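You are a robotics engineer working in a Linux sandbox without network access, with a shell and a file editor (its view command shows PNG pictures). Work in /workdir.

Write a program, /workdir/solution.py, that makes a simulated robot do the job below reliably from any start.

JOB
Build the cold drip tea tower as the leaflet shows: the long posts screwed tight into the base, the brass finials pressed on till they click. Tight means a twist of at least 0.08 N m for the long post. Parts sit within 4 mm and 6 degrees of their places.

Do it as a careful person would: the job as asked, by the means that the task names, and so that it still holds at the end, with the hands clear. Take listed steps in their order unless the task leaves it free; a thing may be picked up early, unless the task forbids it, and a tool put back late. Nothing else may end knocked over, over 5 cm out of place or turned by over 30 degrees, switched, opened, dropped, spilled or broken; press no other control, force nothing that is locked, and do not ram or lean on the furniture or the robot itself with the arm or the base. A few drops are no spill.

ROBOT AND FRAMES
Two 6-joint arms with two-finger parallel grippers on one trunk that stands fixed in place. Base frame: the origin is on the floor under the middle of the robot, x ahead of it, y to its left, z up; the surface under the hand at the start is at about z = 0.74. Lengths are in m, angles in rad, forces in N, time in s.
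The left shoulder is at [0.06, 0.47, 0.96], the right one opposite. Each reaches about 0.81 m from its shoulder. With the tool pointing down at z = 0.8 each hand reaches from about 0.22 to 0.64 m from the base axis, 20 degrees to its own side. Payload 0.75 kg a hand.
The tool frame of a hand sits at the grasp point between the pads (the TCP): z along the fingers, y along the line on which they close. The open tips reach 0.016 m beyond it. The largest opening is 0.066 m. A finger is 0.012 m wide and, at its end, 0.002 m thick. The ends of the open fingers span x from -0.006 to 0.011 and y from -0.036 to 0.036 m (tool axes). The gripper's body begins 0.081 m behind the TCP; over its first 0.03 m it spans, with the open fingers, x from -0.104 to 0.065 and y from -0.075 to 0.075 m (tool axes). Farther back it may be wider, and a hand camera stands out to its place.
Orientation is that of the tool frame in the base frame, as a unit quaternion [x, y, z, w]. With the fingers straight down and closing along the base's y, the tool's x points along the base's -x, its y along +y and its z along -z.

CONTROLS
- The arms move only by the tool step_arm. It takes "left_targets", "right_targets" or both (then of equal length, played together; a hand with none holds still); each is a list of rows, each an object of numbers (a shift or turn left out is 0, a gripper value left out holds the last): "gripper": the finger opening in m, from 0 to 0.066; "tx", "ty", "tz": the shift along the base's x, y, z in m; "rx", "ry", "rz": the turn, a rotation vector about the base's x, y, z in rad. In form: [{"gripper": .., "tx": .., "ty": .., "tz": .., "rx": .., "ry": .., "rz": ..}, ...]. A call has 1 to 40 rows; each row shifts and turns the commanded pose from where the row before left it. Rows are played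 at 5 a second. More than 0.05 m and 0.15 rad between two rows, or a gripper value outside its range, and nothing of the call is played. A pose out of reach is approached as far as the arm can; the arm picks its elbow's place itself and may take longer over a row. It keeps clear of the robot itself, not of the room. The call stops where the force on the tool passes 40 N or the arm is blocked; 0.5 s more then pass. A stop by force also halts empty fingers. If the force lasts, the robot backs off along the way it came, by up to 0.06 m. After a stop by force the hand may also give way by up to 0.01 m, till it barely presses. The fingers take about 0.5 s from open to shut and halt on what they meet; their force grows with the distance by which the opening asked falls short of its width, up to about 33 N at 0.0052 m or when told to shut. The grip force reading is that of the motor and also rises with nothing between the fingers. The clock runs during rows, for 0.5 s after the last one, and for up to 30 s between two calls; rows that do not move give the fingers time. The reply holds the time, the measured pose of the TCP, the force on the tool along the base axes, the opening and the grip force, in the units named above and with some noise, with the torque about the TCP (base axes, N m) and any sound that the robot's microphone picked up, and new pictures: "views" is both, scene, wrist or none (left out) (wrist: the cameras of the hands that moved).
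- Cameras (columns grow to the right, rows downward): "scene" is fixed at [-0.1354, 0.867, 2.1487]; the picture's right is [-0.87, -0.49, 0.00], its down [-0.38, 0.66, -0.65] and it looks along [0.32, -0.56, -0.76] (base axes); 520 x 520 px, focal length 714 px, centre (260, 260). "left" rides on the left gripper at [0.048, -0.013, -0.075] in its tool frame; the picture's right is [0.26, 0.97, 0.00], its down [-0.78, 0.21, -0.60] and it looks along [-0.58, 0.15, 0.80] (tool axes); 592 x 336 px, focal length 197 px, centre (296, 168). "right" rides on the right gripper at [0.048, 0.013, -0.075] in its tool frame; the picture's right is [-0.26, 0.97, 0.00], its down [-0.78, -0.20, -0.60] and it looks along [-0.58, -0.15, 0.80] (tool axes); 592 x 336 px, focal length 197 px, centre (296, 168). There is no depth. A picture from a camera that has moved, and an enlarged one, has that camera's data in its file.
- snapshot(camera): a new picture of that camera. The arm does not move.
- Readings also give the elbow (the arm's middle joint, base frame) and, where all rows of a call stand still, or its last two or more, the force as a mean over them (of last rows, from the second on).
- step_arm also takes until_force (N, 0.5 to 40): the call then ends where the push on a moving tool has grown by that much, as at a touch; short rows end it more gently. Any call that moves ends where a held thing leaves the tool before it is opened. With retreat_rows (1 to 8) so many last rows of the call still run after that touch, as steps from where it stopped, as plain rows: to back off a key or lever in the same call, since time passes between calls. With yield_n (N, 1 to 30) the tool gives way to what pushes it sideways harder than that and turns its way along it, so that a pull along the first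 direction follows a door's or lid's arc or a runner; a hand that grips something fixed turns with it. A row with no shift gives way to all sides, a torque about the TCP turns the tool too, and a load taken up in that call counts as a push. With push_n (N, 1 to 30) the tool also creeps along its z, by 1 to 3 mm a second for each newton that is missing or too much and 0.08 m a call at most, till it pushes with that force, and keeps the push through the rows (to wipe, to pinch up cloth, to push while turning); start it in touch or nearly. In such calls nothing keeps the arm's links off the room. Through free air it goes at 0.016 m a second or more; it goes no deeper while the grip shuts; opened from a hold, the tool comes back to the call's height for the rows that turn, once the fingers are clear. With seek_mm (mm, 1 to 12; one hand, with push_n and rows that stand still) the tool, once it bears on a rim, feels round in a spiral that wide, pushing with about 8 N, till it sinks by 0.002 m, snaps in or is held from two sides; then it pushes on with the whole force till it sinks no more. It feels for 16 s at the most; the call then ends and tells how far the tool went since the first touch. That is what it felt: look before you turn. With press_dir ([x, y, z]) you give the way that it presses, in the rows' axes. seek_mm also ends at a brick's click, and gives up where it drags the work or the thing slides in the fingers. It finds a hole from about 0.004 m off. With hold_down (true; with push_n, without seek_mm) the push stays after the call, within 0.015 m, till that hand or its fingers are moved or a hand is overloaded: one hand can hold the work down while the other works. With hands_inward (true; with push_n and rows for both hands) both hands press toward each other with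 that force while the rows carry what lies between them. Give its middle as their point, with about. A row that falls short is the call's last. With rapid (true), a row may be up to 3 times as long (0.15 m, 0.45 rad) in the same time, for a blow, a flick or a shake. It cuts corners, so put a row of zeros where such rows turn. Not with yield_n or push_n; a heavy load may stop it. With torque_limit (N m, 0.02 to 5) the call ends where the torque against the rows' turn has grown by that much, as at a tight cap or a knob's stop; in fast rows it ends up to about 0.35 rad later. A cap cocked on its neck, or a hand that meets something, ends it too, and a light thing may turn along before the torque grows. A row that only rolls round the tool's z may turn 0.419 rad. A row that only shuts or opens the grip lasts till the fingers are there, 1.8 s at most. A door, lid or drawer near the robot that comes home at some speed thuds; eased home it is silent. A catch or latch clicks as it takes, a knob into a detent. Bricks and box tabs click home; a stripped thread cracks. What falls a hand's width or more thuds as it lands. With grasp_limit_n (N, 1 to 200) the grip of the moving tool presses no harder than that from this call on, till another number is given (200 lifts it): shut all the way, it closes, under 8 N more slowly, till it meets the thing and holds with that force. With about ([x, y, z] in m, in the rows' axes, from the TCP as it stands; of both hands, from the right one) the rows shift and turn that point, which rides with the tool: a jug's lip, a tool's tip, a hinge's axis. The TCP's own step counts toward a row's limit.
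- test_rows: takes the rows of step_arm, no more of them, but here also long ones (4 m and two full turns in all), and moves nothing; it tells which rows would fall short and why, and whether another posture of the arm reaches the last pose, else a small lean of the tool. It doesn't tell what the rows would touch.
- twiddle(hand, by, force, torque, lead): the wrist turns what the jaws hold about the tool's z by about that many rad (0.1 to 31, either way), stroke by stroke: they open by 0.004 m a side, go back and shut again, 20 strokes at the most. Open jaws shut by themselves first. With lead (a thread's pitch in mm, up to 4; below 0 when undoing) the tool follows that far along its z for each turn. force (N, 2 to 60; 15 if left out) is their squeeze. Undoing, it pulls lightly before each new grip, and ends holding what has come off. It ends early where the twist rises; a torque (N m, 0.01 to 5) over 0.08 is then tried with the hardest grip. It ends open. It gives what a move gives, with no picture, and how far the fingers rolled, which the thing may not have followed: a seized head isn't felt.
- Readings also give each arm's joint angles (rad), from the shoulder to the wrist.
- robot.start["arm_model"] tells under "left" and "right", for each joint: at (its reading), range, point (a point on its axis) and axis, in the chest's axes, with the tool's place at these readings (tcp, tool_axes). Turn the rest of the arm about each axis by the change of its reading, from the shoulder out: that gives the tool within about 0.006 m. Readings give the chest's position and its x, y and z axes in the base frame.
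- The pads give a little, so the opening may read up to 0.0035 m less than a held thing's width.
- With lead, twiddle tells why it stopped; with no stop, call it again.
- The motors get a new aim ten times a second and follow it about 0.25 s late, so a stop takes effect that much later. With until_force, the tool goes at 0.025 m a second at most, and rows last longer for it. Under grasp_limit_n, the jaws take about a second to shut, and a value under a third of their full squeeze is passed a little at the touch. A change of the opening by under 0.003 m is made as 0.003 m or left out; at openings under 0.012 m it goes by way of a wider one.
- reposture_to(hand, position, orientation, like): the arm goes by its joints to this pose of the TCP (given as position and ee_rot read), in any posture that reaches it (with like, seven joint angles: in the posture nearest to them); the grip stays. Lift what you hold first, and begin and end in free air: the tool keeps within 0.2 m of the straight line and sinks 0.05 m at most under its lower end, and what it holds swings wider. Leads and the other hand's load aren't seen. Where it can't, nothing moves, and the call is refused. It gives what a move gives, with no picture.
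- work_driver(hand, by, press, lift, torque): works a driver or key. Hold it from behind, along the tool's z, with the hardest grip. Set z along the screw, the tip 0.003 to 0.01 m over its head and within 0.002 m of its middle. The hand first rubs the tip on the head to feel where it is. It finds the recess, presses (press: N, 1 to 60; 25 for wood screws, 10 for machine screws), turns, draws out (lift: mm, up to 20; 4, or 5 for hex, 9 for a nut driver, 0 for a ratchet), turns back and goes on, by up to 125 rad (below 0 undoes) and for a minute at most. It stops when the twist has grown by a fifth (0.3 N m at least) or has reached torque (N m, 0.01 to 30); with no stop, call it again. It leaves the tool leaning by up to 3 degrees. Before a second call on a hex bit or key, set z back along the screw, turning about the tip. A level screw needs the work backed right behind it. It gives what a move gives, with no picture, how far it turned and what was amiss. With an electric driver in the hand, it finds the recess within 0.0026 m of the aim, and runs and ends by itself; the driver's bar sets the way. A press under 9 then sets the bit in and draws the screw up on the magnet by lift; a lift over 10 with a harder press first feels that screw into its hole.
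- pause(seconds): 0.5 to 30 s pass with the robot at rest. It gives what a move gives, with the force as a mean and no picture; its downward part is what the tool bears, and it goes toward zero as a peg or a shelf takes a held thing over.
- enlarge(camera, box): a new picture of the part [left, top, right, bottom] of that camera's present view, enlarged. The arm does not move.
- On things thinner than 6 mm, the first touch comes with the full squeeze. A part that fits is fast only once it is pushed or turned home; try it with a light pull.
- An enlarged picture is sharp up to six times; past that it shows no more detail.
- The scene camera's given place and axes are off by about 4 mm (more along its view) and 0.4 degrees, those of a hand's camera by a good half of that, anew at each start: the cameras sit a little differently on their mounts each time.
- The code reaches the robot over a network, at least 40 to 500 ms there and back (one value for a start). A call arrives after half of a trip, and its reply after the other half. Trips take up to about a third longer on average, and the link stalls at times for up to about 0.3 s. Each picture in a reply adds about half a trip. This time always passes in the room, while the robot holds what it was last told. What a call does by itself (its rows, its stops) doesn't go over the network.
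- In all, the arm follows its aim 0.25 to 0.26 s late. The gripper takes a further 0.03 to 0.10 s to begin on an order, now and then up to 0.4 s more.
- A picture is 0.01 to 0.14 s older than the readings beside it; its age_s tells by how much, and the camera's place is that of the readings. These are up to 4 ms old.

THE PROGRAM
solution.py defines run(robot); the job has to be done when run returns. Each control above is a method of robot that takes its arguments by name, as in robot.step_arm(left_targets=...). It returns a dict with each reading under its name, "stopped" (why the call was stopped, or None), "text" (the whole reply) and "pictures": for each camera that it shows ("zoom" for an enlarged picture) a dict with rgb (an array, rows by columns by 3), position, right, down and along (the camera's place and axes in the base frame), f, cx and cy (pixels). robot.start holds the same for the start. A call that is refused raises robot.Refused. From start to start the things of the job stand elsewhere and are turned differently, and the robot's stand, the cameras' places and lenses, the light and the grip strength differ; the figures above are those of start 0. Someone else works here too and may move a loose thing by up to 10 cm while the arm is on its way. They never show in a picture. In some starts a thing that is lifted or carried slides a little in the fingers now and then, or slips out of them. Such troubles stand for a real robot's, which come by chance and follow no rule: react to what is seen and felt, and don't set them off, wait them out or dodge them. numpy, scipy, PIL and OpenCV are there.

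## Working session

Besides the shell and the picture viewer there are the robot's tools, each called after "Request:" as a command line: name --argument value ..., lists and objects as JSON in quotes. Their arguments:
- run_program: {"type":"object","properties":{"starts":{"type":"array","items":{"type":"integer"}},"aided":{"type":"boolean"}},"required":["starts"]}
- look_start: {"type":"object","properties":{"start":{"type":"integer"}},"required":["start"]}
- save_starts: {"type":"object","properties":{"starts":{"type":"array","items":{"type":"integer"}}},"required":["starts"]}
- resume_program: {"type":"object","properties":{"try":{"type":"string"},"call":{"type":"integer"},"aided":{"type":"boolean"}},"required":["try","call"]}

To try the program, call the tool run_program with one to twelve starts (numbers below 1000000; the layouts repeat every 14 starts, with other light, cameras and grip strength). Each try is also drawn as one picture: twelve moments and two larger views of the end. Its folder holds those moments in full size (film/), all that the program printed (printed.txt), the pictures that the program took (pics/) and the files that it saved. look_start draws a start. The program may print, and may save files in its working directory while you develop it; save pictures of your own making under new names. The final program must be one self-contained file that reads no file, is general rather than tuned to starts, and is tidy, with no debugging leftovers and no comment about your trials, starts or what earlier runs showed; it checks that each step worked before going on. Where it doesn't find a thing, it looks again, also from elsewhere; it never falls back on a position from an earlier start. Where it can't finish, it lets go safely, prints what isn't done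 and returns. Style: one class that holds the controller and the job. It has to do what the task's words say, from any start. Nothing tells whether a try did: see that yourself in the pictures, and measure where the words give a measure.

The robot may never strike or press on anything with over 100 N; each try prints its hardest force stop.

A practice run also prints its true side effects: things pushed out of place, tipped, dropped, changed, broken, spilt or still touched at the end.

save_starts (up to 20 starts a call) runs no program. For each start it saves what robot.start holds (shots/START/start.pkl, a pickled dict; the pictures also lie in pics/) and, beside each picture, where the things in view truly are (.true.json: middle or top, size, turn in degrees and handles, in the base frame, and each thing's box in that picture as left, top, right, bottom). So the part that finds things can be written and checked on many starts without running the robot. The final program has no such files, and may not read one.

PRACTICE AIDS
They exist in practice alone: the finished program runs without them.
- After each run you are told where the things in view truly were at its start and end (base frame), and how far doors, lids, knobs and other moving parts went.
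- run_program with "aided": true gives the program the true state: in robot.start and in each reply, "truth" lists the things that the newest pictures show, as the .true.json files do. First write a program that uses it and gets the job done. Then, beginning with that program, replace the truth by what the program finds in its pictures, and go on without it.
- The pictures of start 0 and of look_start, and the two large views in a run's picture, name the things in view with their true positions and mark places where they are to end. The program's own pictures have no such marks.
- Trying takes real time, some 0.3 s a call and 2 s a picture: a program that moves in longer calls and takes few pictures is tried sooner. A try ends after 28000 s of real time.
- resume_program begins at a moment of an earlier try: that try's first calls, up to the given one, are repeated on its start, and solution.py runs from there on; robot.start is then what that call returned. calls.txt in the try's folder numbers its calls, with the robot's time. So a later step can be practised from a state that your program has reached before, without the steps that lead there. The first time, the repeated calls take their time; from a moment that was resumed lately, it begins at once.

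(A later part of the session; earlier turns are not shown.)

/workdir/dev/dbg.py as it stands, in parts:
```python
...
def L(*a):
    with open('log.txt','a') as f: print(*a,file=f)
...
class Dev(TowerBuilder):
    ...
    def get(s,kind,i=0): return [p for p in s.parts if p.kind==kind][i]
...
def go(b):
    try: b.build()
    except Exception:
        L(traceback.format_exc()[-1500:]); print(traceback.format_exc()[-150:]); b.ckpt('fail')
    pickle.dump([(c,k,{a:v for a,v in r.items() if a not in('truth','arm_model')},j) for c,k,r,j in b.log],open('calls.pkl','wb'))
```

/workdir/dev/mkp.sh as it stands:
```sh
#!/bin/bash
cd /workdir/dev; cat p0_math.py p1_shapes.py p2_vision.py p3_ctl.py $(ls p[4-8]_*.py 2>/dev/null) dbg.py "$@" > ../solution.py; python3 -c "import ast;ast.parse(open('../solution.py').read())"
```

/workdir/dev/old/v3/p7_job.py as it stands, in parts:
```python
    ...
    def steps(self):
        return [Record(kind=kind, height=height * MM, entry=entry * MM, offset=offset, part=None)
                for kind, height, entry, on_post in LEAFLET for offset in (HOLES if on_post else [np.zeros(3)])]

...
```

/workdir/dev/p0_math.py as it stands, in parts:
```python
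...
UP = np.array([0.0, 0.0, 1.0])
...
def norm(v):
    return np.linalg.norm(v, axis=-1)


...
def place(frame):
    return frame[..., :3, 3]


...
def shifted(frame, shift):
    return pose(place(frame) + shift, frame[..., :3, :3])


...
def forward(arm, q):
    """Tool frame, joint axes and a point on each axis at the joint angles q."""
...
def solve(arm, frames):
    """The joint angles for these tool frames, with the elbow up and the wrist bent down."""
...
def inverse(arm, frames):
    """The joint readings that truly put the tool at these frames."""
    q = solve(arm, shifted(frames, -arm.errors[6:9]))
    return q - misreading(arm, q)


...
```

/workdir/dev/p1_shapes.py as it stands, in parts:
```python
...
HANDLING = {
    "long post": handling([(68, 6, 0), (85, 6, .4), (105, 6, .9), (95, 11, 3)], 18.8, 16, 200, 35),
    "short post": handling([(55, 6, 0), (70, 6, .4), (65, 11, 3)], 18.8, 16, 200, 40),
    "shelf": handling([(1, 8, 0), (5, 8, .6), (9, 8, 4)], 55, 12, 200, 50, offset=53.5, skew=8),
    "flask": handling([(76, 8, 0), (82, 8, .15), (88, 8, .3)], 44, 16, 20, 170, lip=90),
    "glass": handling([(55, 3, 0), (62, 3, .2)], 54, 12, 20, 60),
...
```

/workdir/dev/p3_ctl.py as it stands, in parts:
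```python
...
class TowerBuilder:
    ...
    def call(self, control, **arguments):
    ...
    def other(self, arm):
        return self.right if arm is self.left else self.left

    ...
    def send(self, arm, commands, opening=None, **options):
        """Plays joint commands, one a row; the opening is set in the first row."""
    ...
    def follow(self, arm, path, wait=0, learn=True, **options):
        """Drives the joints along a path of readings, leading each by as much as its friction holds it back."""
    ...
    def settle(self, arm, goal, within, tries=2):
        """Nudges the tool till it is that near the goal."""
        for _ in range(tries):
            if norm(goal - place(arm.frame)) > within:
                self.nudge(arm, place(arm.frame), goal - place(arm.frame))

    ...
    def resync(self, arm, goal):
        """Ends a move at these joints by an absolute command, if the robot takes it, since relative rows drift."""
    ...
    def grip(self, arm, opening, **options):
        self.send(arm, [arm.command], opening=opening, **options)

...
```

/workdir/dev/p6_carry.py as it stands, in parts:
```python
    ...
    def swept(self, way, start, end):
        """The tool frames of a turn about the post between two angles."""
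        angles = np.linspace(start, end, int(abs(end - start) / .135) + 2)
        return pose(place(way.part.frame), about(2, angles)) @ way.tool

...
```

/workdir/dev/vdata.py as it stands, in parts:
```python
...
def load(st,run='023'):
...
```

```bash
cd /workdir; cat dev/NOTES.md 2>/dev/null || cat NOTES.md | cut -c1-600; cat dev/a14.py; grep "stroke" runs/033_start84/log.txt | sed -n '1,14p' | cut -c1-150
```

```text
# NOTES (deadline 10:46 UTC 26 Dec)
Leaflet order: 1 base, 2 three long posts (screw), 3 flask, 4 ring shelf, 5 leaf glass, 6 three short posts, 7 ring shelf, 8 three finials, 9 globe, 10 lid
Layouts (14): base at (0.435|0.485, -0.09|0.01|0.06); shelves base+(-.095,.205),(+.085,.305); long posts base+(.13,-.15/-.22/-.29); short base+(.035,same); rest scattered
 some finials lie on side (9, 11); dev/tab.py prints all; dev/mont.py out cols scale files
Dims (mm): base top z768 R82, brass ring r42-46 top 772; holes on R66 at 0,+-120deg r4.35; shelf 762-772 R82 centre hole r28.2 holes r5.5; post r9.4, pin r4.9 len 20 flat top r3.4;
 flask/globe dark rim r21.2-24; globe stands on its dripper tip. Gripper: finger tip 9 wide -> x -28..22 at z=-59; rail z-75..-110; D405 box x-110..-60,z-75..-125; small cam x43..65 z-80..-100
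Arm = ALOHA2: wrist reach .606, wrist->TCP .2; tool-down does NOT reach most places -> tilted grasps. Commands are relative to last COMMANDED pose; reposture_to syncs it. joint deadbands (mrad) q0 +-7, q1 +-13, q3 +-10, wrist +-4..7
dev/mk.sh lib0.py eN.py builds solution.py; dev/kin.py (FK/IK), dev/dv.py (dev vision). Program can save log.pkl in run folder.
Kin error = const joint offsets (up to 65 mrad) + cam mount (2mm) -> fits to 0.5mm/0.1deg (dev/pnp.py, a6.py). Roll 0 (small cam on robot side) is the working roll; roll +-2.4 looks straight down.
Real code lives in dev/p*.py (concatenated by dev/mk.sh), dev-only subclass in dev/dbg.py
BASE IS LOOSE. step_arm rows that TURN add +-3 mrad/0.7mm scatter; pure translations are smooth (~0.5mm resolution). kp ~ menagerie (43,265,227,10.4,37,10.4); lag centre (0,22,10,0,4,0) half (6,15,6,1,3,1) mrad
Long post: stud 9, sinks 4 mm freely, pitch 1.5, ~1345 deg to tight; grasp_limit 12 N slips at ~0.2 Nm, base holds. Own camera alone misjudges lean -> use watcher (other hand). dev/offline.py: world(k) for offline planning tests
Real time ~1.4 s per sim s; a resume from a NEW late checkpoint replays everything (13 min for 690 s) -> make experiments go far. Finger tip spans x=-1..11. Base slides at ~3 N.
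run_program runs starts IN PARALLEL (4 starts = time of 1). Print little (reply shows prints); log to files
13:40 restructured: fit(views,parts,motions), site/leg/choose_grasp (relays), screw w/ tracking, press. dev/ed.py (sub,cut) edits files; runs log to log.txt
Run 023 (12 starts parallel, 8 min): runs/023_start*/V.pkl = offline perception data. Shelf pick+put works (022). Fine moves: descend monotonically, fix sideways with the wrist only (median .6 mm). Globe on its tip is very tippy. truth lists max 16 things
16:05 run 025 start12 built all up to finials (sound is reply['heard']=='snap' at 10-15 N). 8 parallel starts -> OOM (3.4 GB sandbox). Pad is z 0..16 of the tool. torque_limit useless (false stops, misses tight). Other hand holds base while screwing
16:50 fixes for far picks applied; run 027 = 6 starts full chain
18:25 router=bidirectional trees, pairwise leg, rails, refine with camera slack, mishaps; mem ~300MB/proc; run 028 = 10 starts
19:25 run 028 (aided 43-46,48,50-54): 6/10 built. fails: 45,50 long post fell; 48 globe moved+fell; 53 finial on leaflet
20:10 applied fixes 1-5 (dip in first stroke, confirm 2nd look, whereabouts, clamp, in_window); run 029 = 48,67,65,59,64,56,61,63,69,66 (dev build)
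21:05 run 029: 6/10 (65,69 base not found; 59 lid aim; 66 dropped finial re-pick); slips seen in 61,63,66
import re,glob,sys
import numpy as np
for f in sorted(glob.glob('/workdir/runs/02[89]_start*/log.txt')):
    seq=[];out=[]
    for l in open(f):
        m=re.match(r'\s+\d+ t\d+ long post \d+ [\d.]+ \[(.*?)\]',l)
        if m and len(m.group(1).split())==5: seq.append([float(x) for x in m.group(1).split()][:2])
        if l.startswith('CKPT') and seq:
            s=np.array(seq); out.append('%.1f>%.1f(%d,%.0f)'%(s[:3,1].max(),s[-1,1],len(s),s[-1,0])); seq=[]
    print(f.split('/')[-2],out)
      stroke 3.14 off 1.1 y 0.4 tilt 0.24 w 17.8 ff 9.5 Tz 0.06 F [-6.  -6.7  4.3] holder [ 2.2 -4.3 16.3]
      stroke 3.14 off 3.0 y -0.1 tilt 0.24 w 17.8 ff 9.8 Tz -0.03 F [-6.6 -6.7  0.4] holder [ 1.7 -2.4 17.2]
      stroke 3.14 off 0.6 y 1.4 tilt 0.24 w 17.8 ff 10.3 Tz 0.09 F [-5.6 -6.4 -0.1] holder [ 1.1 -2.2 17.4]
      stroke 3.14 off 1.9 y -0.0 tilt 0.24 w 17.8 ff 9.4 Tz 0.06 F [-3.1 -5.8  0.2] holder [ 0.1 -0.7 17.1]
      stroke 3.14 off 2.8 y 0.1 tilt 0.24 w 17.8 ff 10.2 Tz 0.05 F [-4.4 -6.6  0. ] holder [ 1.3 -1.4 18.5]
      stroke 3.14 off 2.7 y 0.5 tilt 0.24 w 17.8 ff 10.1 Tz 0.06 F [-5.3 -5.5  0.1] holder [ 0.4 -0.9 17.4]
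      stroke 3.14 off 2.9 y 0.4 tilt 0.24 w 17.8 ff 9.4 Tz 0.03 F [-3.6 -4.1  1.8] holder [ 0.  -0.4 16.5]
      stroke 3.14 off 4.6 y -0.6 tilt 0.24 w 17.8 ff 10.1 Tz 0.03 F [-4.3 -4.1  0.2] holder [ 0.6  0.9 18.4]
      stroke 3.14 off 2.2 y -0.4 tilt 0.24 w 17.8 ff 9.5 Tz 0.15 F [-2.8 -4.   0.4] holder [-1.  -1.2 18.2]
      stroke 3.14 off 4.1 y -0.6 tilt 0.24 w 17.8 ff 9.7 Tz 0.11 F [-3.4 -3.7  0. ] holder [-0.9 -0.3 18.6]
      stroke 3.14 off 2.6 y -0.4 tilt 0.24 w 17.8 ff 10.1 Tz 0.14 F [-2.8 -3.1  0.5] holder [ 0.   0.6 18.2]
      stroke 2.27 off -0.1 y -0.6 tilt 0.56 w 17.5 ff 9.4 Tz 0.09 F [-5.4  3.3  3.8] holder [ 2.5  3.6 20.4]
      stroke 2.27 off 0.0 y -0.6 tilt 0.56 w 17.8 ff 10.2 Tz 0.02 F [-6.1  4.9  4.4] holder [ 2.2  3.8 20.3]
      stroke 2.27 off 1.9 y -0.2 tilt 0.56 w 17.8 ff 10.0 Tz 0.02 F [-6.1  4.3  1.9] holder [ 2.7  2.8 20.3]
```

```bash
cd /workdir; cat > dev/a18.py <<'E'
import re,glob,sys,pickle
import numpy as np
from scipy.spatial.transform import Rotation
allr=[]
for f in sorted(glob.glob('/workdir/runs/%s_start*/log.txt'%sys.argv[1])):
    seq=[];out=[]
    for l in open(f):
        m=re.match(r'\s+stroke ([\d.]+) .*tilt ([\d.]+) w ([\d.]+) ff ([\d.]+) Tz ([-\d.]+)',l)
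        if m: seq.append([float(x) for x in m.groups()])
        if l.startswith('CKPT') and seq:
            s=np.array(seq); t=np.cumsum(s[:,0]); free=s[(t<20)&(t>4),4]; tight=s[t>25.5,4]
            out.append('%.2f>%.2f n%d tilt %.1f ff %.0f'%(free.mean(),tight.mean(),len(tight),s[0,1],s[:,3].mean())); allr.append(tight.mean()-free.mean()); seq=[]
    print(f.split('/')[-2],out)
print(np.round(np.sort(allr),2))
E
python3 dev/a18.py 033; python3 dev/a18.py 032 | tail -3; grep -il "crack" runs/*/log.txt runs/*/printed.txt 2>/dev/null | head
```

```text
033_start84 ['0.05>0.13 n3 tilt 0.2 ff 10', '0.05>0.04 n3 tilt 0.6 ff 10', '0.07>0.12 n3 tilt 0.4 ff 10']
033_start85 ['0.03>0.02 n4 tilt 0.4 ff 11', '0.07>0.10 n3 tilt 0.6 ff 10', '0.06>0.14 n3 tilt 0.5 ff 11']
033_start86 ['0.02>0.02 n6 tilt 0.8 ff 11', '0.07>0.16 n2 tilt 0.6 ff 11', '0.07>0.12 n3 tilt 0.6 ff 11']
033_start87 ['0.01>-0.03 n4 tilt 0.9 ff 11', '0.07>0.16 n2 tilt 0.6 ff 11', '0.07>0.16 n3 tilt 0.6 ff 11']
033_start88 ['0.06>0.06 n4 tilt 0.4 ff 10', '0.07>0.01 n2 tilt 0.7 ff 10', '0.08>0.11 n2 tilt 0.5 ff 10']
033_start89 ['0.06>0.10 n3 tilt 0.4 ff 10', '0.08>0.08 n3 tilt 0.6 ff 10', '0.07>0.04 n2 tilt 0.6 ff 10']
033_start90 ['0.05>0.00 n5 tilt 0.4 ff 10', '0.07>0.09 n3 tilt 0.6 ff 10', '0.06>0.13 n3 tilt 0.5 ff 10']
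033_start91 ['0.06>0.05 n10 tilt 0.9 ff 11', '0.08>0.16 n2 tilt 0.6 ff 11', '0.07>0.12 n3 tilt 0.7 ff 11']
033_start92 ['0.04>0.09 n4 tilt 0.4 ff 10', '0.06>0.17 n4 tilt 0.6 ff 10', '0.06>0.07 n3 tilt 0.6 ff 10']
033_start93 ['0.06>0.08 n3 tilt 0.4 ff 10', '0.08>0.06 n3 tilt 0.6 ff 10', '0.07>0.09 n3 tilt 0.7 ff 10']
[-0.06 -0.05 -0.04 -0.03 -0.02 -0.02 -0.01 -0.01 -0.   -0.    0.01  0.01
  0.01  0.02  0.02  0.02  0.03  0.04  0.05  0.05  0.05  0.06  0.07  0.07
  0.08  0.09  0.09  0.09  0.09  0.11]
[-0.02 -0.01 -0.01 -0.01 -0.01 -0.01  0.    0.    0.01  0.02  0.03  0.03
  0.03  0.03  0.03  0.04  0.05  0.05  0.06  0.06  0.06  0.06  0.06  0.06
  0.07  0.08  0.08  0.08  0.11]
```

```bash
cd /workdir; ls runs | head -40 | tr '\n' ' '; ls runs/032_start70 | grep -v "^d\|^ck" ; ls runs/032_start70/pics | tail -4; f=$(ls runs/032_start70/pics/*.true.json 2>/dev/null| tail -1); echo $f; python3 -c "
import json,sys
d=json.load(open('$f')); 
for t in (d if isinstance(d,list) else d.get('things',d)):
    if 'long' in str(t): print(t)
"; grep -l "grasp_limit" dev/e*.py
```

```text
002_start1 003_start9 004_start0 005_start6 006_start2 007_start6 008_start6 009_start6 010_start6 011_start6 012_start6 013_start6 014_start6 015_start6 016_start6 017_start6 018_start6 019_start6 020_start6 021_start0 021_start2 021_start3 021_start4 022_start6 023_start14 023_start15 023_start16 023_start17 023_start18 023_start19 023_start21 023_start22 023_start23 023_start25 023_start26 023_start27 024_start0 024_start1 024_start5 024_start6 calls.pkl
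calls.txt
film
film.png
log.txt
pics
printed.txt
solution.py
998_zoom.json
998_zoom.png
999_zoom.json
999_zoom.png

dev/e9.pyTraceback (most recent call last):
  File "<string>", line 3, in <module>
    d=json.load(open(''));
                ~~~~^^^^
FileNotFoundError: [Errno 2] No such file or directory: ''
```

```bash
cd /workdir; for r in 014 015 016 017 018 019 020; do echo "== $r"; ls runs/${r}_start6 | tr '\n' ' ' | cut -c1-200; echo; tail -n 3 runs/${r}_start6/solution.py | cut -c1-160; wc -l runs/${r}_start6/printed.txt; done; cat dev/e9.py dev/e10.py | cut -c1-220
```

```text
== 014
calls.txt film film.png printed.txt solution.py state.pkl 

            C=shifted(C,v*n); b.call('step_arm',right_targets=[dict(tx=v[0],ty=v[1],tz=v[2],rx=eps,rz=eps)]*n); arm.command=solve(arm,C)
            e=twist_between(C,forward(arm,arm.joints)[0])*1e3; print(size,n,eps,'lag',(arm.joints-arm.command)*1e3,A@e[:3],A@e[3:])
    b.dump()
54 runs/014_start6/printed.txt
== 015
calls.txt d001_leftfinial.png d002_leftfinial.png d003_leftlid.png d004_leftlid.png d005_leftshelf.png d006_leftshelf.png d007_rightflask.png d008_rightflask.png d009_rightglass.png d010_rightglass.pn

            cam=b.camera_of(arm); z=b.shoot(cam,middle(p),max(p.drawing.height*.65,p.drawing.radius*.9)); out.append((kind,p.frame,z)); b.pic(z,[p],kind.replace
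        if kind=='shelf': b.park(arm)
    pickle.dump(out,open('views.pkl','wb'))
38 runs/015_start6/printed.txt
== 016
calls.txt ck_48.pkl d001_rightpre.png d002_rightheld.png d003_right.png d004_left.png d005_leftstud.png film film.png pics printed.txt solution.py state.pkl stud.pkl 

            for v in vs: b.pic(v,[part,base])
    b.tshow(part); b.dump()
    v=b.shoot(b.camera_of(w),place(part.frame),.02); b.pic(v,[part],'stud'); pickle.dump((v,part.frame),open('stud.pkl','wb'))
44 runs/016_start6/printed.txt
== 017
calls.txt ck_57.pkl ck_63.pkl ck_70.pkl d001_right.png d002_left.png d003_right.png d004_left.png film film.png pics printed.txt solution.py 

    m,vs=obs(0); b.tshow(part); b.tshow(base)
    for v in vs: b.pic(v,[part,base])
    b.ckpt('turned')
22 runs/017_start6/printed.txt
== 018
calls.txt ck_106.pkl ck_125.pkl film film.png pics printed.txt solution.py 

        if k%2 or k>8:
            tr=b.call('snapshot',camera='scene')['truth']; print('      ',[(t['centre'],t['yaw'],t['tilt']) for t in tr if t['name'] in('long post','tower base'
        if k in (7,11): b.ckpt()
30 runs/018_start6/printed.txt
== 019
calls.txt ck_107.pkl ck_193.pkl ck_250.pkl ck_280.pkl ck_289.pkl d001_rightlongpost.png d002_leftlongpost.png d003_rightlongpost.png d004_leftlongpost.png d005_rightlongpost.png d006_leftlongpost.png 

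    b=Dev.resume(robot,'/workdir/runs/007_start6/ck_30.pkl'); b.devworld((.435,.01)); b.true_parts(b.call('snapshot',camera='scene')['truth'])
    for a in b.arms: b.resync(a)
    b.todo=b.steps(); go(b,5)
104 runs/019_start6/printed.txt
== 020
calls.txt ck_285.pkl d001_right.png d002_left.png film film.png pics printed.txt solution.py 

        b.nudge(arm,place(arm.frame),place(backed(T,back))-place(arm.frame)); b.show(arm,'back %.3f'%back,backed(T,back))
        if back in(.025,.01,.004): b.pic(b.shoot(b.camera_of(w),place(T),.05),[part]); b.pic(b.shoot(b.camera_of(arm),place(T),.05),[part])
        if norm(arm.force)>15: break
7 runs/020_start6/printed.txt
def run(robot):
    b=Dev.resume(robot,'/workdir/runs/017_start6/ck_70.pkl'); arm=b.right; w=b.left; base=b.parts[0]; part=arm.held
    P=place(base.frame)+base.frame[:3,:3]@HOLES[2]
    T=arm.frame; az=np.arctan2(T[1,2],T[0,2]); tilt=np.arccos(-T[2,2]); z=place(T)[2]; print(np.degrees(az),tilt,z)
    T=pose(np.r_[P[:2],z],tool_axes(az,tilt)); arm.held=None
    for k in range(16):
        b.grip(arm,.032,rows=1)
        b.follow(arm,inverse(arm,swung(T,P,np.linspace(0,np.pi/2,13)[1:]))); e0=twist_between(swung(T,P,np.pi/2),arm.frame)
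        b.grip(arm,0,rows=1,grasp_limit_n=12); e1=twist_between(swung(T,P,np.pi/2),arm.frame); t0=np.array(b.now['right_torque'])
        b.follow(arm,inverse(arm,swung(T,P,np.linspace(np.pi/2,0,13)[1:])),learn=False)
        print(k,'t%.0f'%b.now['t'],e0*1e3,e1[:3]*1e3,twist_between(T,arm.frame)*1e3,'F',arm.force,'Tz',t0[2],b.now['right_torque'][2],b.now['right_finger_force'],arm.width)
        if k%2 or k>8:
            tr=b.call('snapshot',camera='scene')['truth']; print('      ',[(t['centre'],t['yaw'],t['tilt']) for t in tr if t['name'] in('long post','tower base') and t['centre'][0]<.5])
        if k in (7,11): b.ckpt()
def run(robot):
    b=Dev.resume(robot,'/workdir/runs/007_start6/ck_30.pkl'); b.devworld((.435,.01)); b.true_parts(b.call('snapshot',camera='scene')['truth'])
    for a in b.arms: b.resync(a)
    b.todo=b.steps(); go(b,5)
```

```bash
cd /workdir; cat runs/018_start6/printed.txt | cut -c1-230; python3 - <<'E'
import pickle,numpy as np,re
np.set_printoptions(precision=2,suppress=True,linewidth=200)
# torque about the post's axis right after the grip and after each stroke
exec(open('/workdir/dev/repro.py').read())
np.set_printoptions(precision=2,suppress=True,linewidth=220)
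for run in ('033_start84','033_start87','033_start88'):
    C=pickle.load(open('/workdir/runs/%s/calls.pkl'%run,'rb')); out=[]
    for k,c in enumerate(C[:700]):
        if c[1].get('grasp_limit_n')==12 and len(list(c[1].values())[0])==1:
            a=[x for x in c[1] if x.endswith('targets')][0][:-8]; n=k+1
            while len(list(C[n][1].values())[0])==40: n+=1
            out.append((k,C[k][2][a+'_torque'][2],C[n][2][a+'_torque'][2]))
    o=np.array(out); cuts=np.nonzero(np.diff(o[:,0])>20)[0]+1
    for s in np.split(o,cuts): print(run,s[:,2])
E
```

```text
-22.787146920343094 0.4380287565836046 0.8302954008823271
0 t138 [ 0.4  0.3 -0.3  7.2  1.5 -2.2] [ 0.3  0.3 -0.3] [ 0.7 -0.9 -0.7  0.7  6.7 -5.1] F [-1.3 -4.5 -0.3] Tz -0.03 0.06 10.4 0.0178
1 t148 [ 0.4 -0.4  1.  -3.   0.2  4.4] [0.4 0.1 0.7] [ 0.7 -0.8  0.1  3.4 -1.4 -3.7] F [-1.6 -4.9  2.2] Tz 0.03 0.07 11.2 0.0178
       [([0.402, -0.046, 0.842], -98.0, 0), ([0.435, 0.011, 0.761], -90.0, 0)]
2 t157 [-0.6  0.9  0.1 -1.6  1.5 -5.3] [0.1 0.4 0.3] [ 0.3 -0.9 -0.1  5.5  5.8  4.7] F [-0.3 -3.2  0.5] Tz 0.03 0.08 10.1 0.0178
3 t166 [-0.  -1.1 -0.1 -1.9 -0.1  7.2] [-0.1 -0.9 -0.2] [-0.5 -0.4 -0.7  2.6  5.7 -0.1] F [-1.4 -3.7  0. ] Tz 0.01 0.06 10.5 0.0178
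       [([0.402, -0.046, 0.842], 83.0, 0), ([0.435, 0.011, 0.761], -90.0, 0)]
4 t175 [0.4 0.4 0.5 2.4 1.2 3.3] [0.5 0.6 0.6] [ 0.9 -1.2  0.2  6.  -3.3 -5.9] F [-0.8 -3.   0.2] Tz 0.07 0.03 10.4 0.0178
5 t184 [-0.1 -0.3  0.9  1.1 -0.9 -4. ] [ 0.3 -0.5  0.6] [ 0.4 -0.7 -0.3  0.9  0.3  3.1] F [-1.8 -4.1  1.9] Tz 0.08 0.05 10.2 0.0178
       [([0.402, -0.046, 0.841], -97.0, 0), ([0.435, 0.011, 0.761], -90.0, 0)]
6 t194 [-0.9 -0.7 -0.8 -0.2 -1.9  1.9] [-0.  -0.2 -0.3] [ 0.4 -0.4 -1.  -0.1  4.3 -1. ] F [-2.7 -6.   1.6] Tz 0.03 0.08 9.4 0.0178
7 t203 [ 1.7  0.2  0.   0.5 -0.7 -2.4] [ 0.3  1.  -0.2] [ 1.  -1.3 -1.1  2.9  2.2 -4.8] F [-0.6 -4.7  0.1] Tz -0.08 0.04 11.0 0.0178
       [([0.402, -0.046, 0.84], 82.0, 0), ([0.435, 0.011, 0.761], -90.0, 0)]
CKPT 106  t 202.6
8 t212 [ 0.6  0.3  0.3 -0.9 -0.1  1.3] [0.3 0.6 0.6] [ 0.9 -0.9  0.2  1.5  0.4 -5. ] F [-1.8 -4.4  1.1] Tz -0.05 0.02 10.1 0.0178
9 t222 [ 0.1  0.3 -0.5 -0.8 -0.4  1.3] [-0.2  0.4 -0.3] [-0.1 -0.9 -0.6  6.7  0.8  0.5] F [-1.1 -4.1 -0.3] Tz 0.0 0.06 10.7 0.0178
       [([0.402, -0.046, 0.84], -98.0, 0), ([0.435, 0.011, 0.761], -90.0, 0)]
10 t231 [-0.4 -1.3  0.5  3.9 -2.4 -1.5] [-1.  -0.8  0.1] [ 0.6 -2.9 -1.3 -4.4  2.6 -2.2] F [-2.5 -6.4  0.1] Tz 0.01 0.45 11.4 0.0178
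       [([0.403, -0.049, 0.839], 172.0, 0), ([0.435, 0.009, 0.761], -89.0, 0)]
11 t240 [ 0.3  1.4  1.1 -0.   1.5  1.1] [1.5 0.7 1.3] [ 3.3 -4.   0.3 -0.1 -0.2 -9.5] F [-0.6 -4.2  1.8] Tz -0.03 0.08 10.1 0.0178
       [([0.402, -0.049, 0.839], 82.0, 0), ([0.435, 0.009, 0.761], -89.0, 0)]
CKPT 125  t 240.3
12 t250 [-1.1 -0.1  0.8 -2.9  0.6  1.3] [ 0.3 -0.8  0.5] [ 1.7 -2.9 -0.4 -0.3  1.1 -5. ] F [-3.4 -6.5  3.4] Tz 0.0 0.06 10.7 0.0178
       [([0.402, -0.048, 0.839], -8.0, 0), ([0.435, 0.009, 0.761], -89.0, 0)]
13 t260 [ 0.8  0.2  0.1  0.4  0.8 -1.7] [ 0.8  0.1 -0.5] [ 2.1 -3.5 -1.  -1.4  4.8 -5.2] F [-1.  -4.1  1.1] Tz -0.03 0.02 10.3 0.0178
       [([0.402, -0.048, 0.838], -98.0, 0), ([0.435, 0.009, 0.761], -89.0, 0)]
14 t269 [-0.3 -0.4  0.3 -1.  -0.6 -0.6] [ 0.5 -0.5 -0.3] [ 2.1 -3.1 -1.  -7.4  5.6 -2.4] F [-0.4 -6.7  1.2] Tz -0.04 0.18 11.2 0.0178
       [([0.402, -0.048, 0.838], 178.0, 0), ([0.435, 0.009, 0.761], -89.0, 0)]
15 t279 [-1.1 -0.3 -0.4  0.6  0.5  2.8] [ 0.1 -0.  -0.6] [ 3.9 -3.8 -1.  -3.4 -1.1 -4.1] F [-0.9 -6.4  0.7] Tz -0.06 0.14 11.2 0.0178
       [([0.402, -0.048, 0.838], 176.0, 0), ([0.434, 0.009, 0.761], -90.0, 0)]
033_start84 [ 0.06 -0.03  0.09  0.06  0.05  0.06  0.03  0.03  0.15  0.11  0.14]
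033_start84 [0.09 0.02 0.02 0.06 0.06 0.08 0.06 0.07 0.07 0.1  0.1  0.07 0.04 0.01]
033_start84 [0.1  0.06 0.1  0.05 0.07 0.05 0.04 0.11 0.09 0.1  0.16]
033_start87 [ 0.01  0.05 -0.03 -0.03  0.02  0.    0.03  0.03  0.02 -0.01  0.01  0.04  0.02  0.02  0.01  0.03  0.05  0.01  0.02 -0.03 -0.02  0.01  0.01  0.02 -0.02  0.01  0.05 -0.07  0.09 -0.07 -0.04  0.02 -0.01]
033_start87 [0.04 0.04 0.07 0.04 0.1  0.08 0.06 0.12 0.07 0.06 0.05 0.16 0.16]
033_start87 [0.06 0.1  0.08 0.04 0.06 0.06 0.07 0.05 0.06 0.19 0.14 0.14]
033_start88 [ 0.07  0.08  0.07  0.05  0.07  0.05  0.04  0.05  0.08  0.06  0.04 -0.01  0.1   0.06  0.07]
033_start88 [ 0.05  0.07  0.05  0.05  0.08  0.1   0.08  0.05  0.05  0.01  0.06  0.02  0.07 -0.06]
033_start88 [0.1  0.09 0.09 0.07 0.07 0.09 0.07 0.11 0.11 0.1 ]
```

```bash
cd /workdir/dev; cat > e19.py <<'E'
class X(Dev):
    def yaws(s,way):
        out=[]
        for cam in (s.other(way.arm).name,way.arm.name,'scene'):
            T=s.call('snapshot',camera=cam).get('truth',[])
            p=[t for t in T if t['name']=='long post' and norm(np.array(t['centre'])[:2]-place(way.part.frame)[:2])<.02]; b=[t for t in T if t['name']=='tower base']
            if p and b: return p[0]['yaw'],b[0]['yaw'],p[0]['centre'][2]
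    def rd(s,arm,way):
        T=np.array(s.now[arm.name+'_torque']); r=(place(arm.frame)-place(way.part.frame)); 
        return 'Tz %.2f axis %.2f roll %.2f lag5 %.1f F %s ff %.1f'%(T[2],T[2]+np.cross(r,arm.force)[2],-T@arm.frame[:3,2],(arm.joints-arm.command)[5]*1e3,arm.force,s.now[arm.name+'_finger_force'])
    def stroke(s,way,dip):
        if s.steps[0].turned<27: return super().stroke(way,dip)
        arm=way.arm; sweep=min(way.sweep,.9); op=HANDLING['long post'].opening
        L('X start',s.yaws(way),'tilt %.2f'%np.arccos(-arm.frame[2,2]))
        def back(a):
            q=inverse(arm,s.swept(way,a,way.sweep)); s.follow(arm,q,opening=op,wait=2); s.resync(arm,q[-1])
        for F in (0,12,20):
            s.settle(arm,place(s.swept(way,way.sweep,way.sweep)[0])+.008*UP,.0015,tries=1)
            if F: s.grip(arm,0,grasp_limit_n=F)
            z=arm.frame[2,3]; out=[]
            for k in range(9):
                C=forward(arm,arm.command)[0]; s.send(arm,solve(arm,shifted(C,-.003*UP)[None])); out.append('%.1f/%.1f'%((z-arm.frame[2,3])*1e3,arm.force[2]))
                if z-arm.frame[2,3]>.008: break
            s.call('pause',seconds=1); out.append('%.1f/%.1f'%((z-arm.frame[2,3])*1e3,arm.force[2]))
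            L('X axial',F,'ff',s.now[arm.name+'_finger_force'],*out)
            s.resync(arm,arm.joints); back(way.sweep)
        for F in (0,12,12,17,17,22,22,200,200,0,12):
            path=s.swept(way,way.sweep,way.sweep-sweep); s.settle(arm,place(path[0]),.0015,tries=1)
            if F: s.grip(arm,0,grasp_limit_n=F)
            path=shifted(path,(place(arm.frame)[2]-place(path[0])[2])*UP)
            s.follow(arm,inverse(arm,np.vstack([path[:1],path]))[:-1],learn=False); a=s.rd(arm,way)
            s.call('pause',seconds=.5); L('X turn',F,a,'|',s.rd(arm,way)[:28],s.yaws(way))
            back(way.sweep-sweep)
        raise RuntimeError('done')
def run(robot): go(X(robot))
E
bash mkp.sh e19.py
```

```text
(no output)
```

Request:
run_program --starts '[84,85,88,90]' --aided true

```text
start 84: the program ran to its end; ended at 578 s after 287 calls; force stops 0; side effects: dt base is still touched; picture: runs/035_start84/film.png
truly, at the start (base frame, m): ring shelf middle [0.52, 0.215, 0.767], turned -90.0 degrees; ring shelf middle [0.34, 0.115, 0.767], turned -90.0 degrees; short post middle [0.47, -0.24, 0.802], turned -90.0 degrees; short post middle [0.47, -0.31, 0.802], turned -90.0 degrees; short post middle [0.47, -0.38, 0.802], turned -90.0 degrees; tea flask middle [0.469, -0.464, 0.795], turned -35.0 degrees; leaf glass middle [0.328, -0.265, 0.786], turned -173.0 degrees; water globe middle [0.35, -0.44, 0.817], turned -90.0 degrees; globe lid middle [0.595, 0.084, 0.765], turned 177.0 degrees; long post middle [0.565, -0.24, 0.836], turned 90.0 degrees; brass finial middle [0.473, 0.082, 0.763], turned -36.0 degrees; long post middle [0.565, -0.31, 0.836], turned 90.0 degrees; brass finial middle [0.406, 0.268, 0.763], turned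 -88.0 degrees; long post middle [0.565, -0.38, 0.836], turned 90.0 degrees; brass finial middle [0.287, -0.035, 0.763], turned 144.0 degrees; tower base middle [0.435, -0.09, 0.761], turned -90.0 degrees
truly, at the end (base frame, m): ring shelf middle [0.52, 0.216, 0.767], turned -90.0 degrees; ring shelf middle [0.34, 0.116, 0.767], turned -90.0 degrees; short post middle [0.47, -0.239, 0.802], turned -90.0 degrees; short post middle [0.47, -0.309, 0.802], turned -90.0 degrees; short post middle [0.47, -0.379, 0.802], turned -90.0 degrees; tea flask middle [0.469, -0.463, 0.795], turned -35.0 degrees; leaf glass middle [0.328, -0.264, 0.786], turned -173.0 degrees; water globe middle [0.35, -0.439, 0.817], turned -90.0 degrees; globe lid middle [0.595, 0.085, 0.765], turned 177.0 degrees; long post middle [0.565, -0.239, 0.836], turned 90.0 degrees; brass finial middle [0.473, 0.083, 0.763], turned -36.0 degrees; long post middle [0.497, -0.096, 0.838], turned 98.0 degrees; brass finial middle [0.406, 0.269, 0.763], turned -88.0 degrees; long post middle [0.565, -0.379, 0.836], turned 90.0 degrees; brass finial middle [0.287, -0.034, 0.763], turned 145.0 degrees; tower base middle [0.431, -0.092, 0.761], turned -93.0 degrees
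~~~~^^^^^^^^^^^^^^^^^^^^^^^^^^^^^^^^^^^^^^^^^^^^^^^^^^^^
  File "solution.py", line 2259, in stroke
    raise RuntimeError('done')
RuntimeError: done

start 85: the program ran to its end; ended at 875 s after 407 calls; force stops 0; side effects: dt base is still touched; picture: runs/035_start85/film.png
truly, at the start (base frame, m): ring shelf middle [0.52, 0.315, 0.767], turned -90.0 degrees; ring shelf middle [0.34, 0.215, 0.767], turned -90.0 degrees; short post middle [0.47, -0.14, 0.802], turned -90.0 degrees; short post middle [0.47, -0.21, 0.802], turned -90.0 degrees; short post middle [0.47, -0.28, 0.802], turned -90.0 degrees; tea flask middle [0.32, -0.198, 0.795], turned 7.0 degrees; leaf glass middle [0.485, -0.367, 0.786], turned -18.0 degrees; water globe middle [0.35, -0.34, 0.817], turned -90.0 degrees; globe lid middle [0.298, 0.071, 0.765], turned 71.0 degrees; long post middle [0.565, -0.14, 0.836], turned 90.0 degrees; brass finial middle [0.456, 0.199, 0.763], turned 82.0 degrees; long post middle [0.565, -0.21, 0.836], turned 90.0 degrees; brass finial middle [0.406, 0.335, 0.763], turned 83.0 degrees; long post middle [0.565, -0.28, 0.836], turned 90.0 degrees; brass finial middle [0.514, 0.15, 0.763], turned -148.0 degrees; tower base middle [0.435, 0.01, 0.761], turned -90.0 degrees
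truly, at the end (base frame, m): ring shelf middle [0.52, 0.315, 0.767], turned -90.0 degrees; ring shelf middle [0.34, 0.215, 0.767], turned -90.0 degrees; short post middle [0.47, -0.14, 0.802], turned -90.0 degrees; short post middle [0.47, -0.21, 0.802], turned -90.0 degrees; short post middle [0.47, -0.28, 0.802], turned -90.0 degrees; tea flask middle [0.32, -0.198, 0.795], turned 7.0 degrees; leaf glass middle [0.485, -0.367, 0.786], turned -18.0 degrees; water globe middle [0.35, -0.34, 0.817], turned -90.0 degrees; globe lid middle [0.298, 0.071, 0.765], turned 71.0 degrees; long post middle [0.565, -0.14, 0.836], turned 90.0 degrees; brass finial middle [0.456, 0.199, 0.763], turned 82.0 degrees; long post middle [0.565, -0.21, 0.836], turned 90.0 degrees; brass finial middle [0.406, 0.335, 0.763], turned 83.0 degrees; long post middle [0.5, 0.01, 0.838], turned 89.0 degrees; brass finial middle [0.514, 0.15, 0.763], turned -148.0 degrees; tower base middle [0.434, 0.01, 0.761], turned -90.0 degrees
~~~~^^^^^^^^^^^^^^^^^^^^^^^^^^^^^^^^^^^^^^^^^^^^^^^^^^^^
  File "solution.py", line 2259, in stroke
    raise RuntimeError('done')
RuntimeError: done

start 88: the program ran to its end; ended at 1047 s after 430 calls; force stops 0; side effects: dt base is still touched; picture: runs/035_start88/film.png
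truly, at the start (base frame, m): ring shelf middle [0.57, 0.215, 0.767], turned -90.0 degrees; ring shelf middle [0.39, 0.115, 0.767], turned -90.0 degrees; short post middle [0.52, -0.24, 0.802], turned -90.0 degrees; short post middle [0.52, -0.31, 0.802], turned -90.0 degrees; short post middle [0.52, -0.38, 0.802], turned -90.0 degrees; tea flask middle [0.335, -0.141, 0.795], turned 163.0 degrees; leaf glass middle [0.44, -0.354, 0.786], turned 24.0 degrees; water globe middle [0.328, -0.466, 0.813], turned 81.0 degrees; globe lid middle [0.538, 0.078, 0.765], turned -56.0 degrees; long post middle [0.615, -0.24, 0.836], turned 90.0 degrees; brass finial middle [0.656, 0.104, 0.763], turned -57.0 degrees; long post middle [0.615, -0.31, 0.836], turned 90.0 degrees; brass finial middle [0.359, -0.019, 0.763], turned 45.0 degrees; long post middle [0.615, -0.38, 0.836], turned 90.0 degrees; brass finial middle [0.656, -0.34, 0.763], turned 95.0 degrees; tower base middle [0.485, -0.09, 0.761], turned -90.0 degrees
truly, at the end (base frame, m): ring shelf middle [0.57, 0.215, 0.767], turned -90.0 degrees; ring shelf middle [0.39, 0.115, 0.767], turned -90.0 degrees; short post middle [0.52, -0.24, 0.802], turned -90.0 degrees; short post middle [0.52, -0.31, 0.802], turned -90.0 degrees; short post middle [0.52, -0.38, 0.802], turned -90.0 degrees; tea flask middle [0.335, -0.141, 0.795], turned 163.0 degrees; leaf glass middle [0.44, -0.354, 0.786], turned 24.0 degrees; water globe middle [0.328, -0.466, 0.813], turned 81.0 degrees; globe lid middle [0.538, 0.078, 0.765], turned -56.0 degrees; long post middle [0.615, -0.24, 0.836], turned 90.0 degrees; brass finial middle [0.656, 0.104, 0.763], turned -57.0 degrees; long post middle [0.55, -0.098, 0.838], turned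 111.0 degrees; brass finial middle [0.359, -0.019, 0.763], turned 45.0 degrees; long post middle [0.615, -0.38, 0.836], turned 90.0 degrees; brass finial middle [0.656, -0.34, 0.763], turned 95.0 degrees; tower base middle [0.484, -0.094, 0.761], turned -94.0 degrees
~~~~^^^^^^^^^^^^^^^^^^^^^^^^^^^^^^^^^^^^^^^^^^^^^^^^^^^^
  File "solution.py", line 2259, in stroke
    raise RuntimeError('done')
RuntimeError: done

start 90: the program ran to its end; ended at 675 s after 386 calls; force stops 0; side effects: dt base is still touched; picture: runs/035_start90/film.png
truly, at the start (base frame, m): ring shelf middle [0.52, 0.315, 0.767], turned -90.0 degrees; ring shelf middle [0.34, 0.215, 0.767], turned -90.0 degrees; short post middle [0.47, -0.14, 0.802], turned -90.0 degrees; short post middle [0.47, -0.21, 0.802], turned -90.0 degrees; short post middle [0.47, -0.28, 0.802], turned -90.0 degrees; tea flask middle [0.298, -0.155, 0.795], turned -57.0 degrees; leaf glass middle [0.479, -0.359, 0.786], turned 92.0 degrees; water globe middle [0.285, -0.414, 0.803], turned 63.0 degrees; globe lid middle [0.513, 0.175, 0.765], turned 132.0 degrees; long post middle [0.565, -0.14, 0.836], turned 90.0 degrees; brass finial middle [0.585, 0.163, 0.763], turned 53.0 degrees; long post middle [0.565, -0.21, 0.836], turned 90.0 degrees; brass finial middle [0.58, 0.115, 0.763], turned 90.0 degrees; long post middle [0.565, -0.28, 0.836], turned 90.0 degrees; brass finial middle [0.58, 0.055, 0.763], turned 90.0 degrees; wiper cage middle [0.47, -0.8, 0.775], turned -90.0 degrees
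truly, at the end (base frame, m): ring shelf middle [0.52, 0.315, 0.767], turned -90.0 degrees; ring shelf middle [0.34, 0.215, 0.767], turned -90.0 degrees; short post middle [0.47, -0.14, 0.802], turned -90.0 degrees; short post middle [0.47, -0.21, 0.802], turned -90.0 degrees; short post middle [0.47, -0.28, 0.802], turned -90.0 degrees; tea flask middle [0.298, -0.155, 0.795], turned -57.0 degrees; leaf glass middle [0.479, -0.359, 0.786], turned 92.0 degrees; water globe middle [0.285, -0.414, 0.803], turned 63.0 degrees; globe lid middle [0.513, 0.175, 0.765], turned 132.0 degrees; long post middle [0.565, -0.14, 0.836], turned 90.0 degrees; brass finial middle [0.585, 0.163, 0.763], turned 53.0 degrees; long post middle [0.565, -0.21, 0.836], turned 90.0 degrees; brass finial middle [0.58, 0.115, 0.763], turned 90.0 degrees; long post middle [0.5, 0.01, 0.838], turned 88.0 degrees; brass finial middle [0.58, 0.055, 0.763], turned 90.0 degrees; tower base middle [0.434, 0.01, 0.761], turned -90.0 degrees
~~~~^^^^^^^^^^^^^^^^^^^^^^^^^^^^^^^^^^^^^^^^^^^^^^^^^^^^
  File "solution.py", line 2259, in stroke
    raise RuntimeError('done')
RuntimeError: done
```

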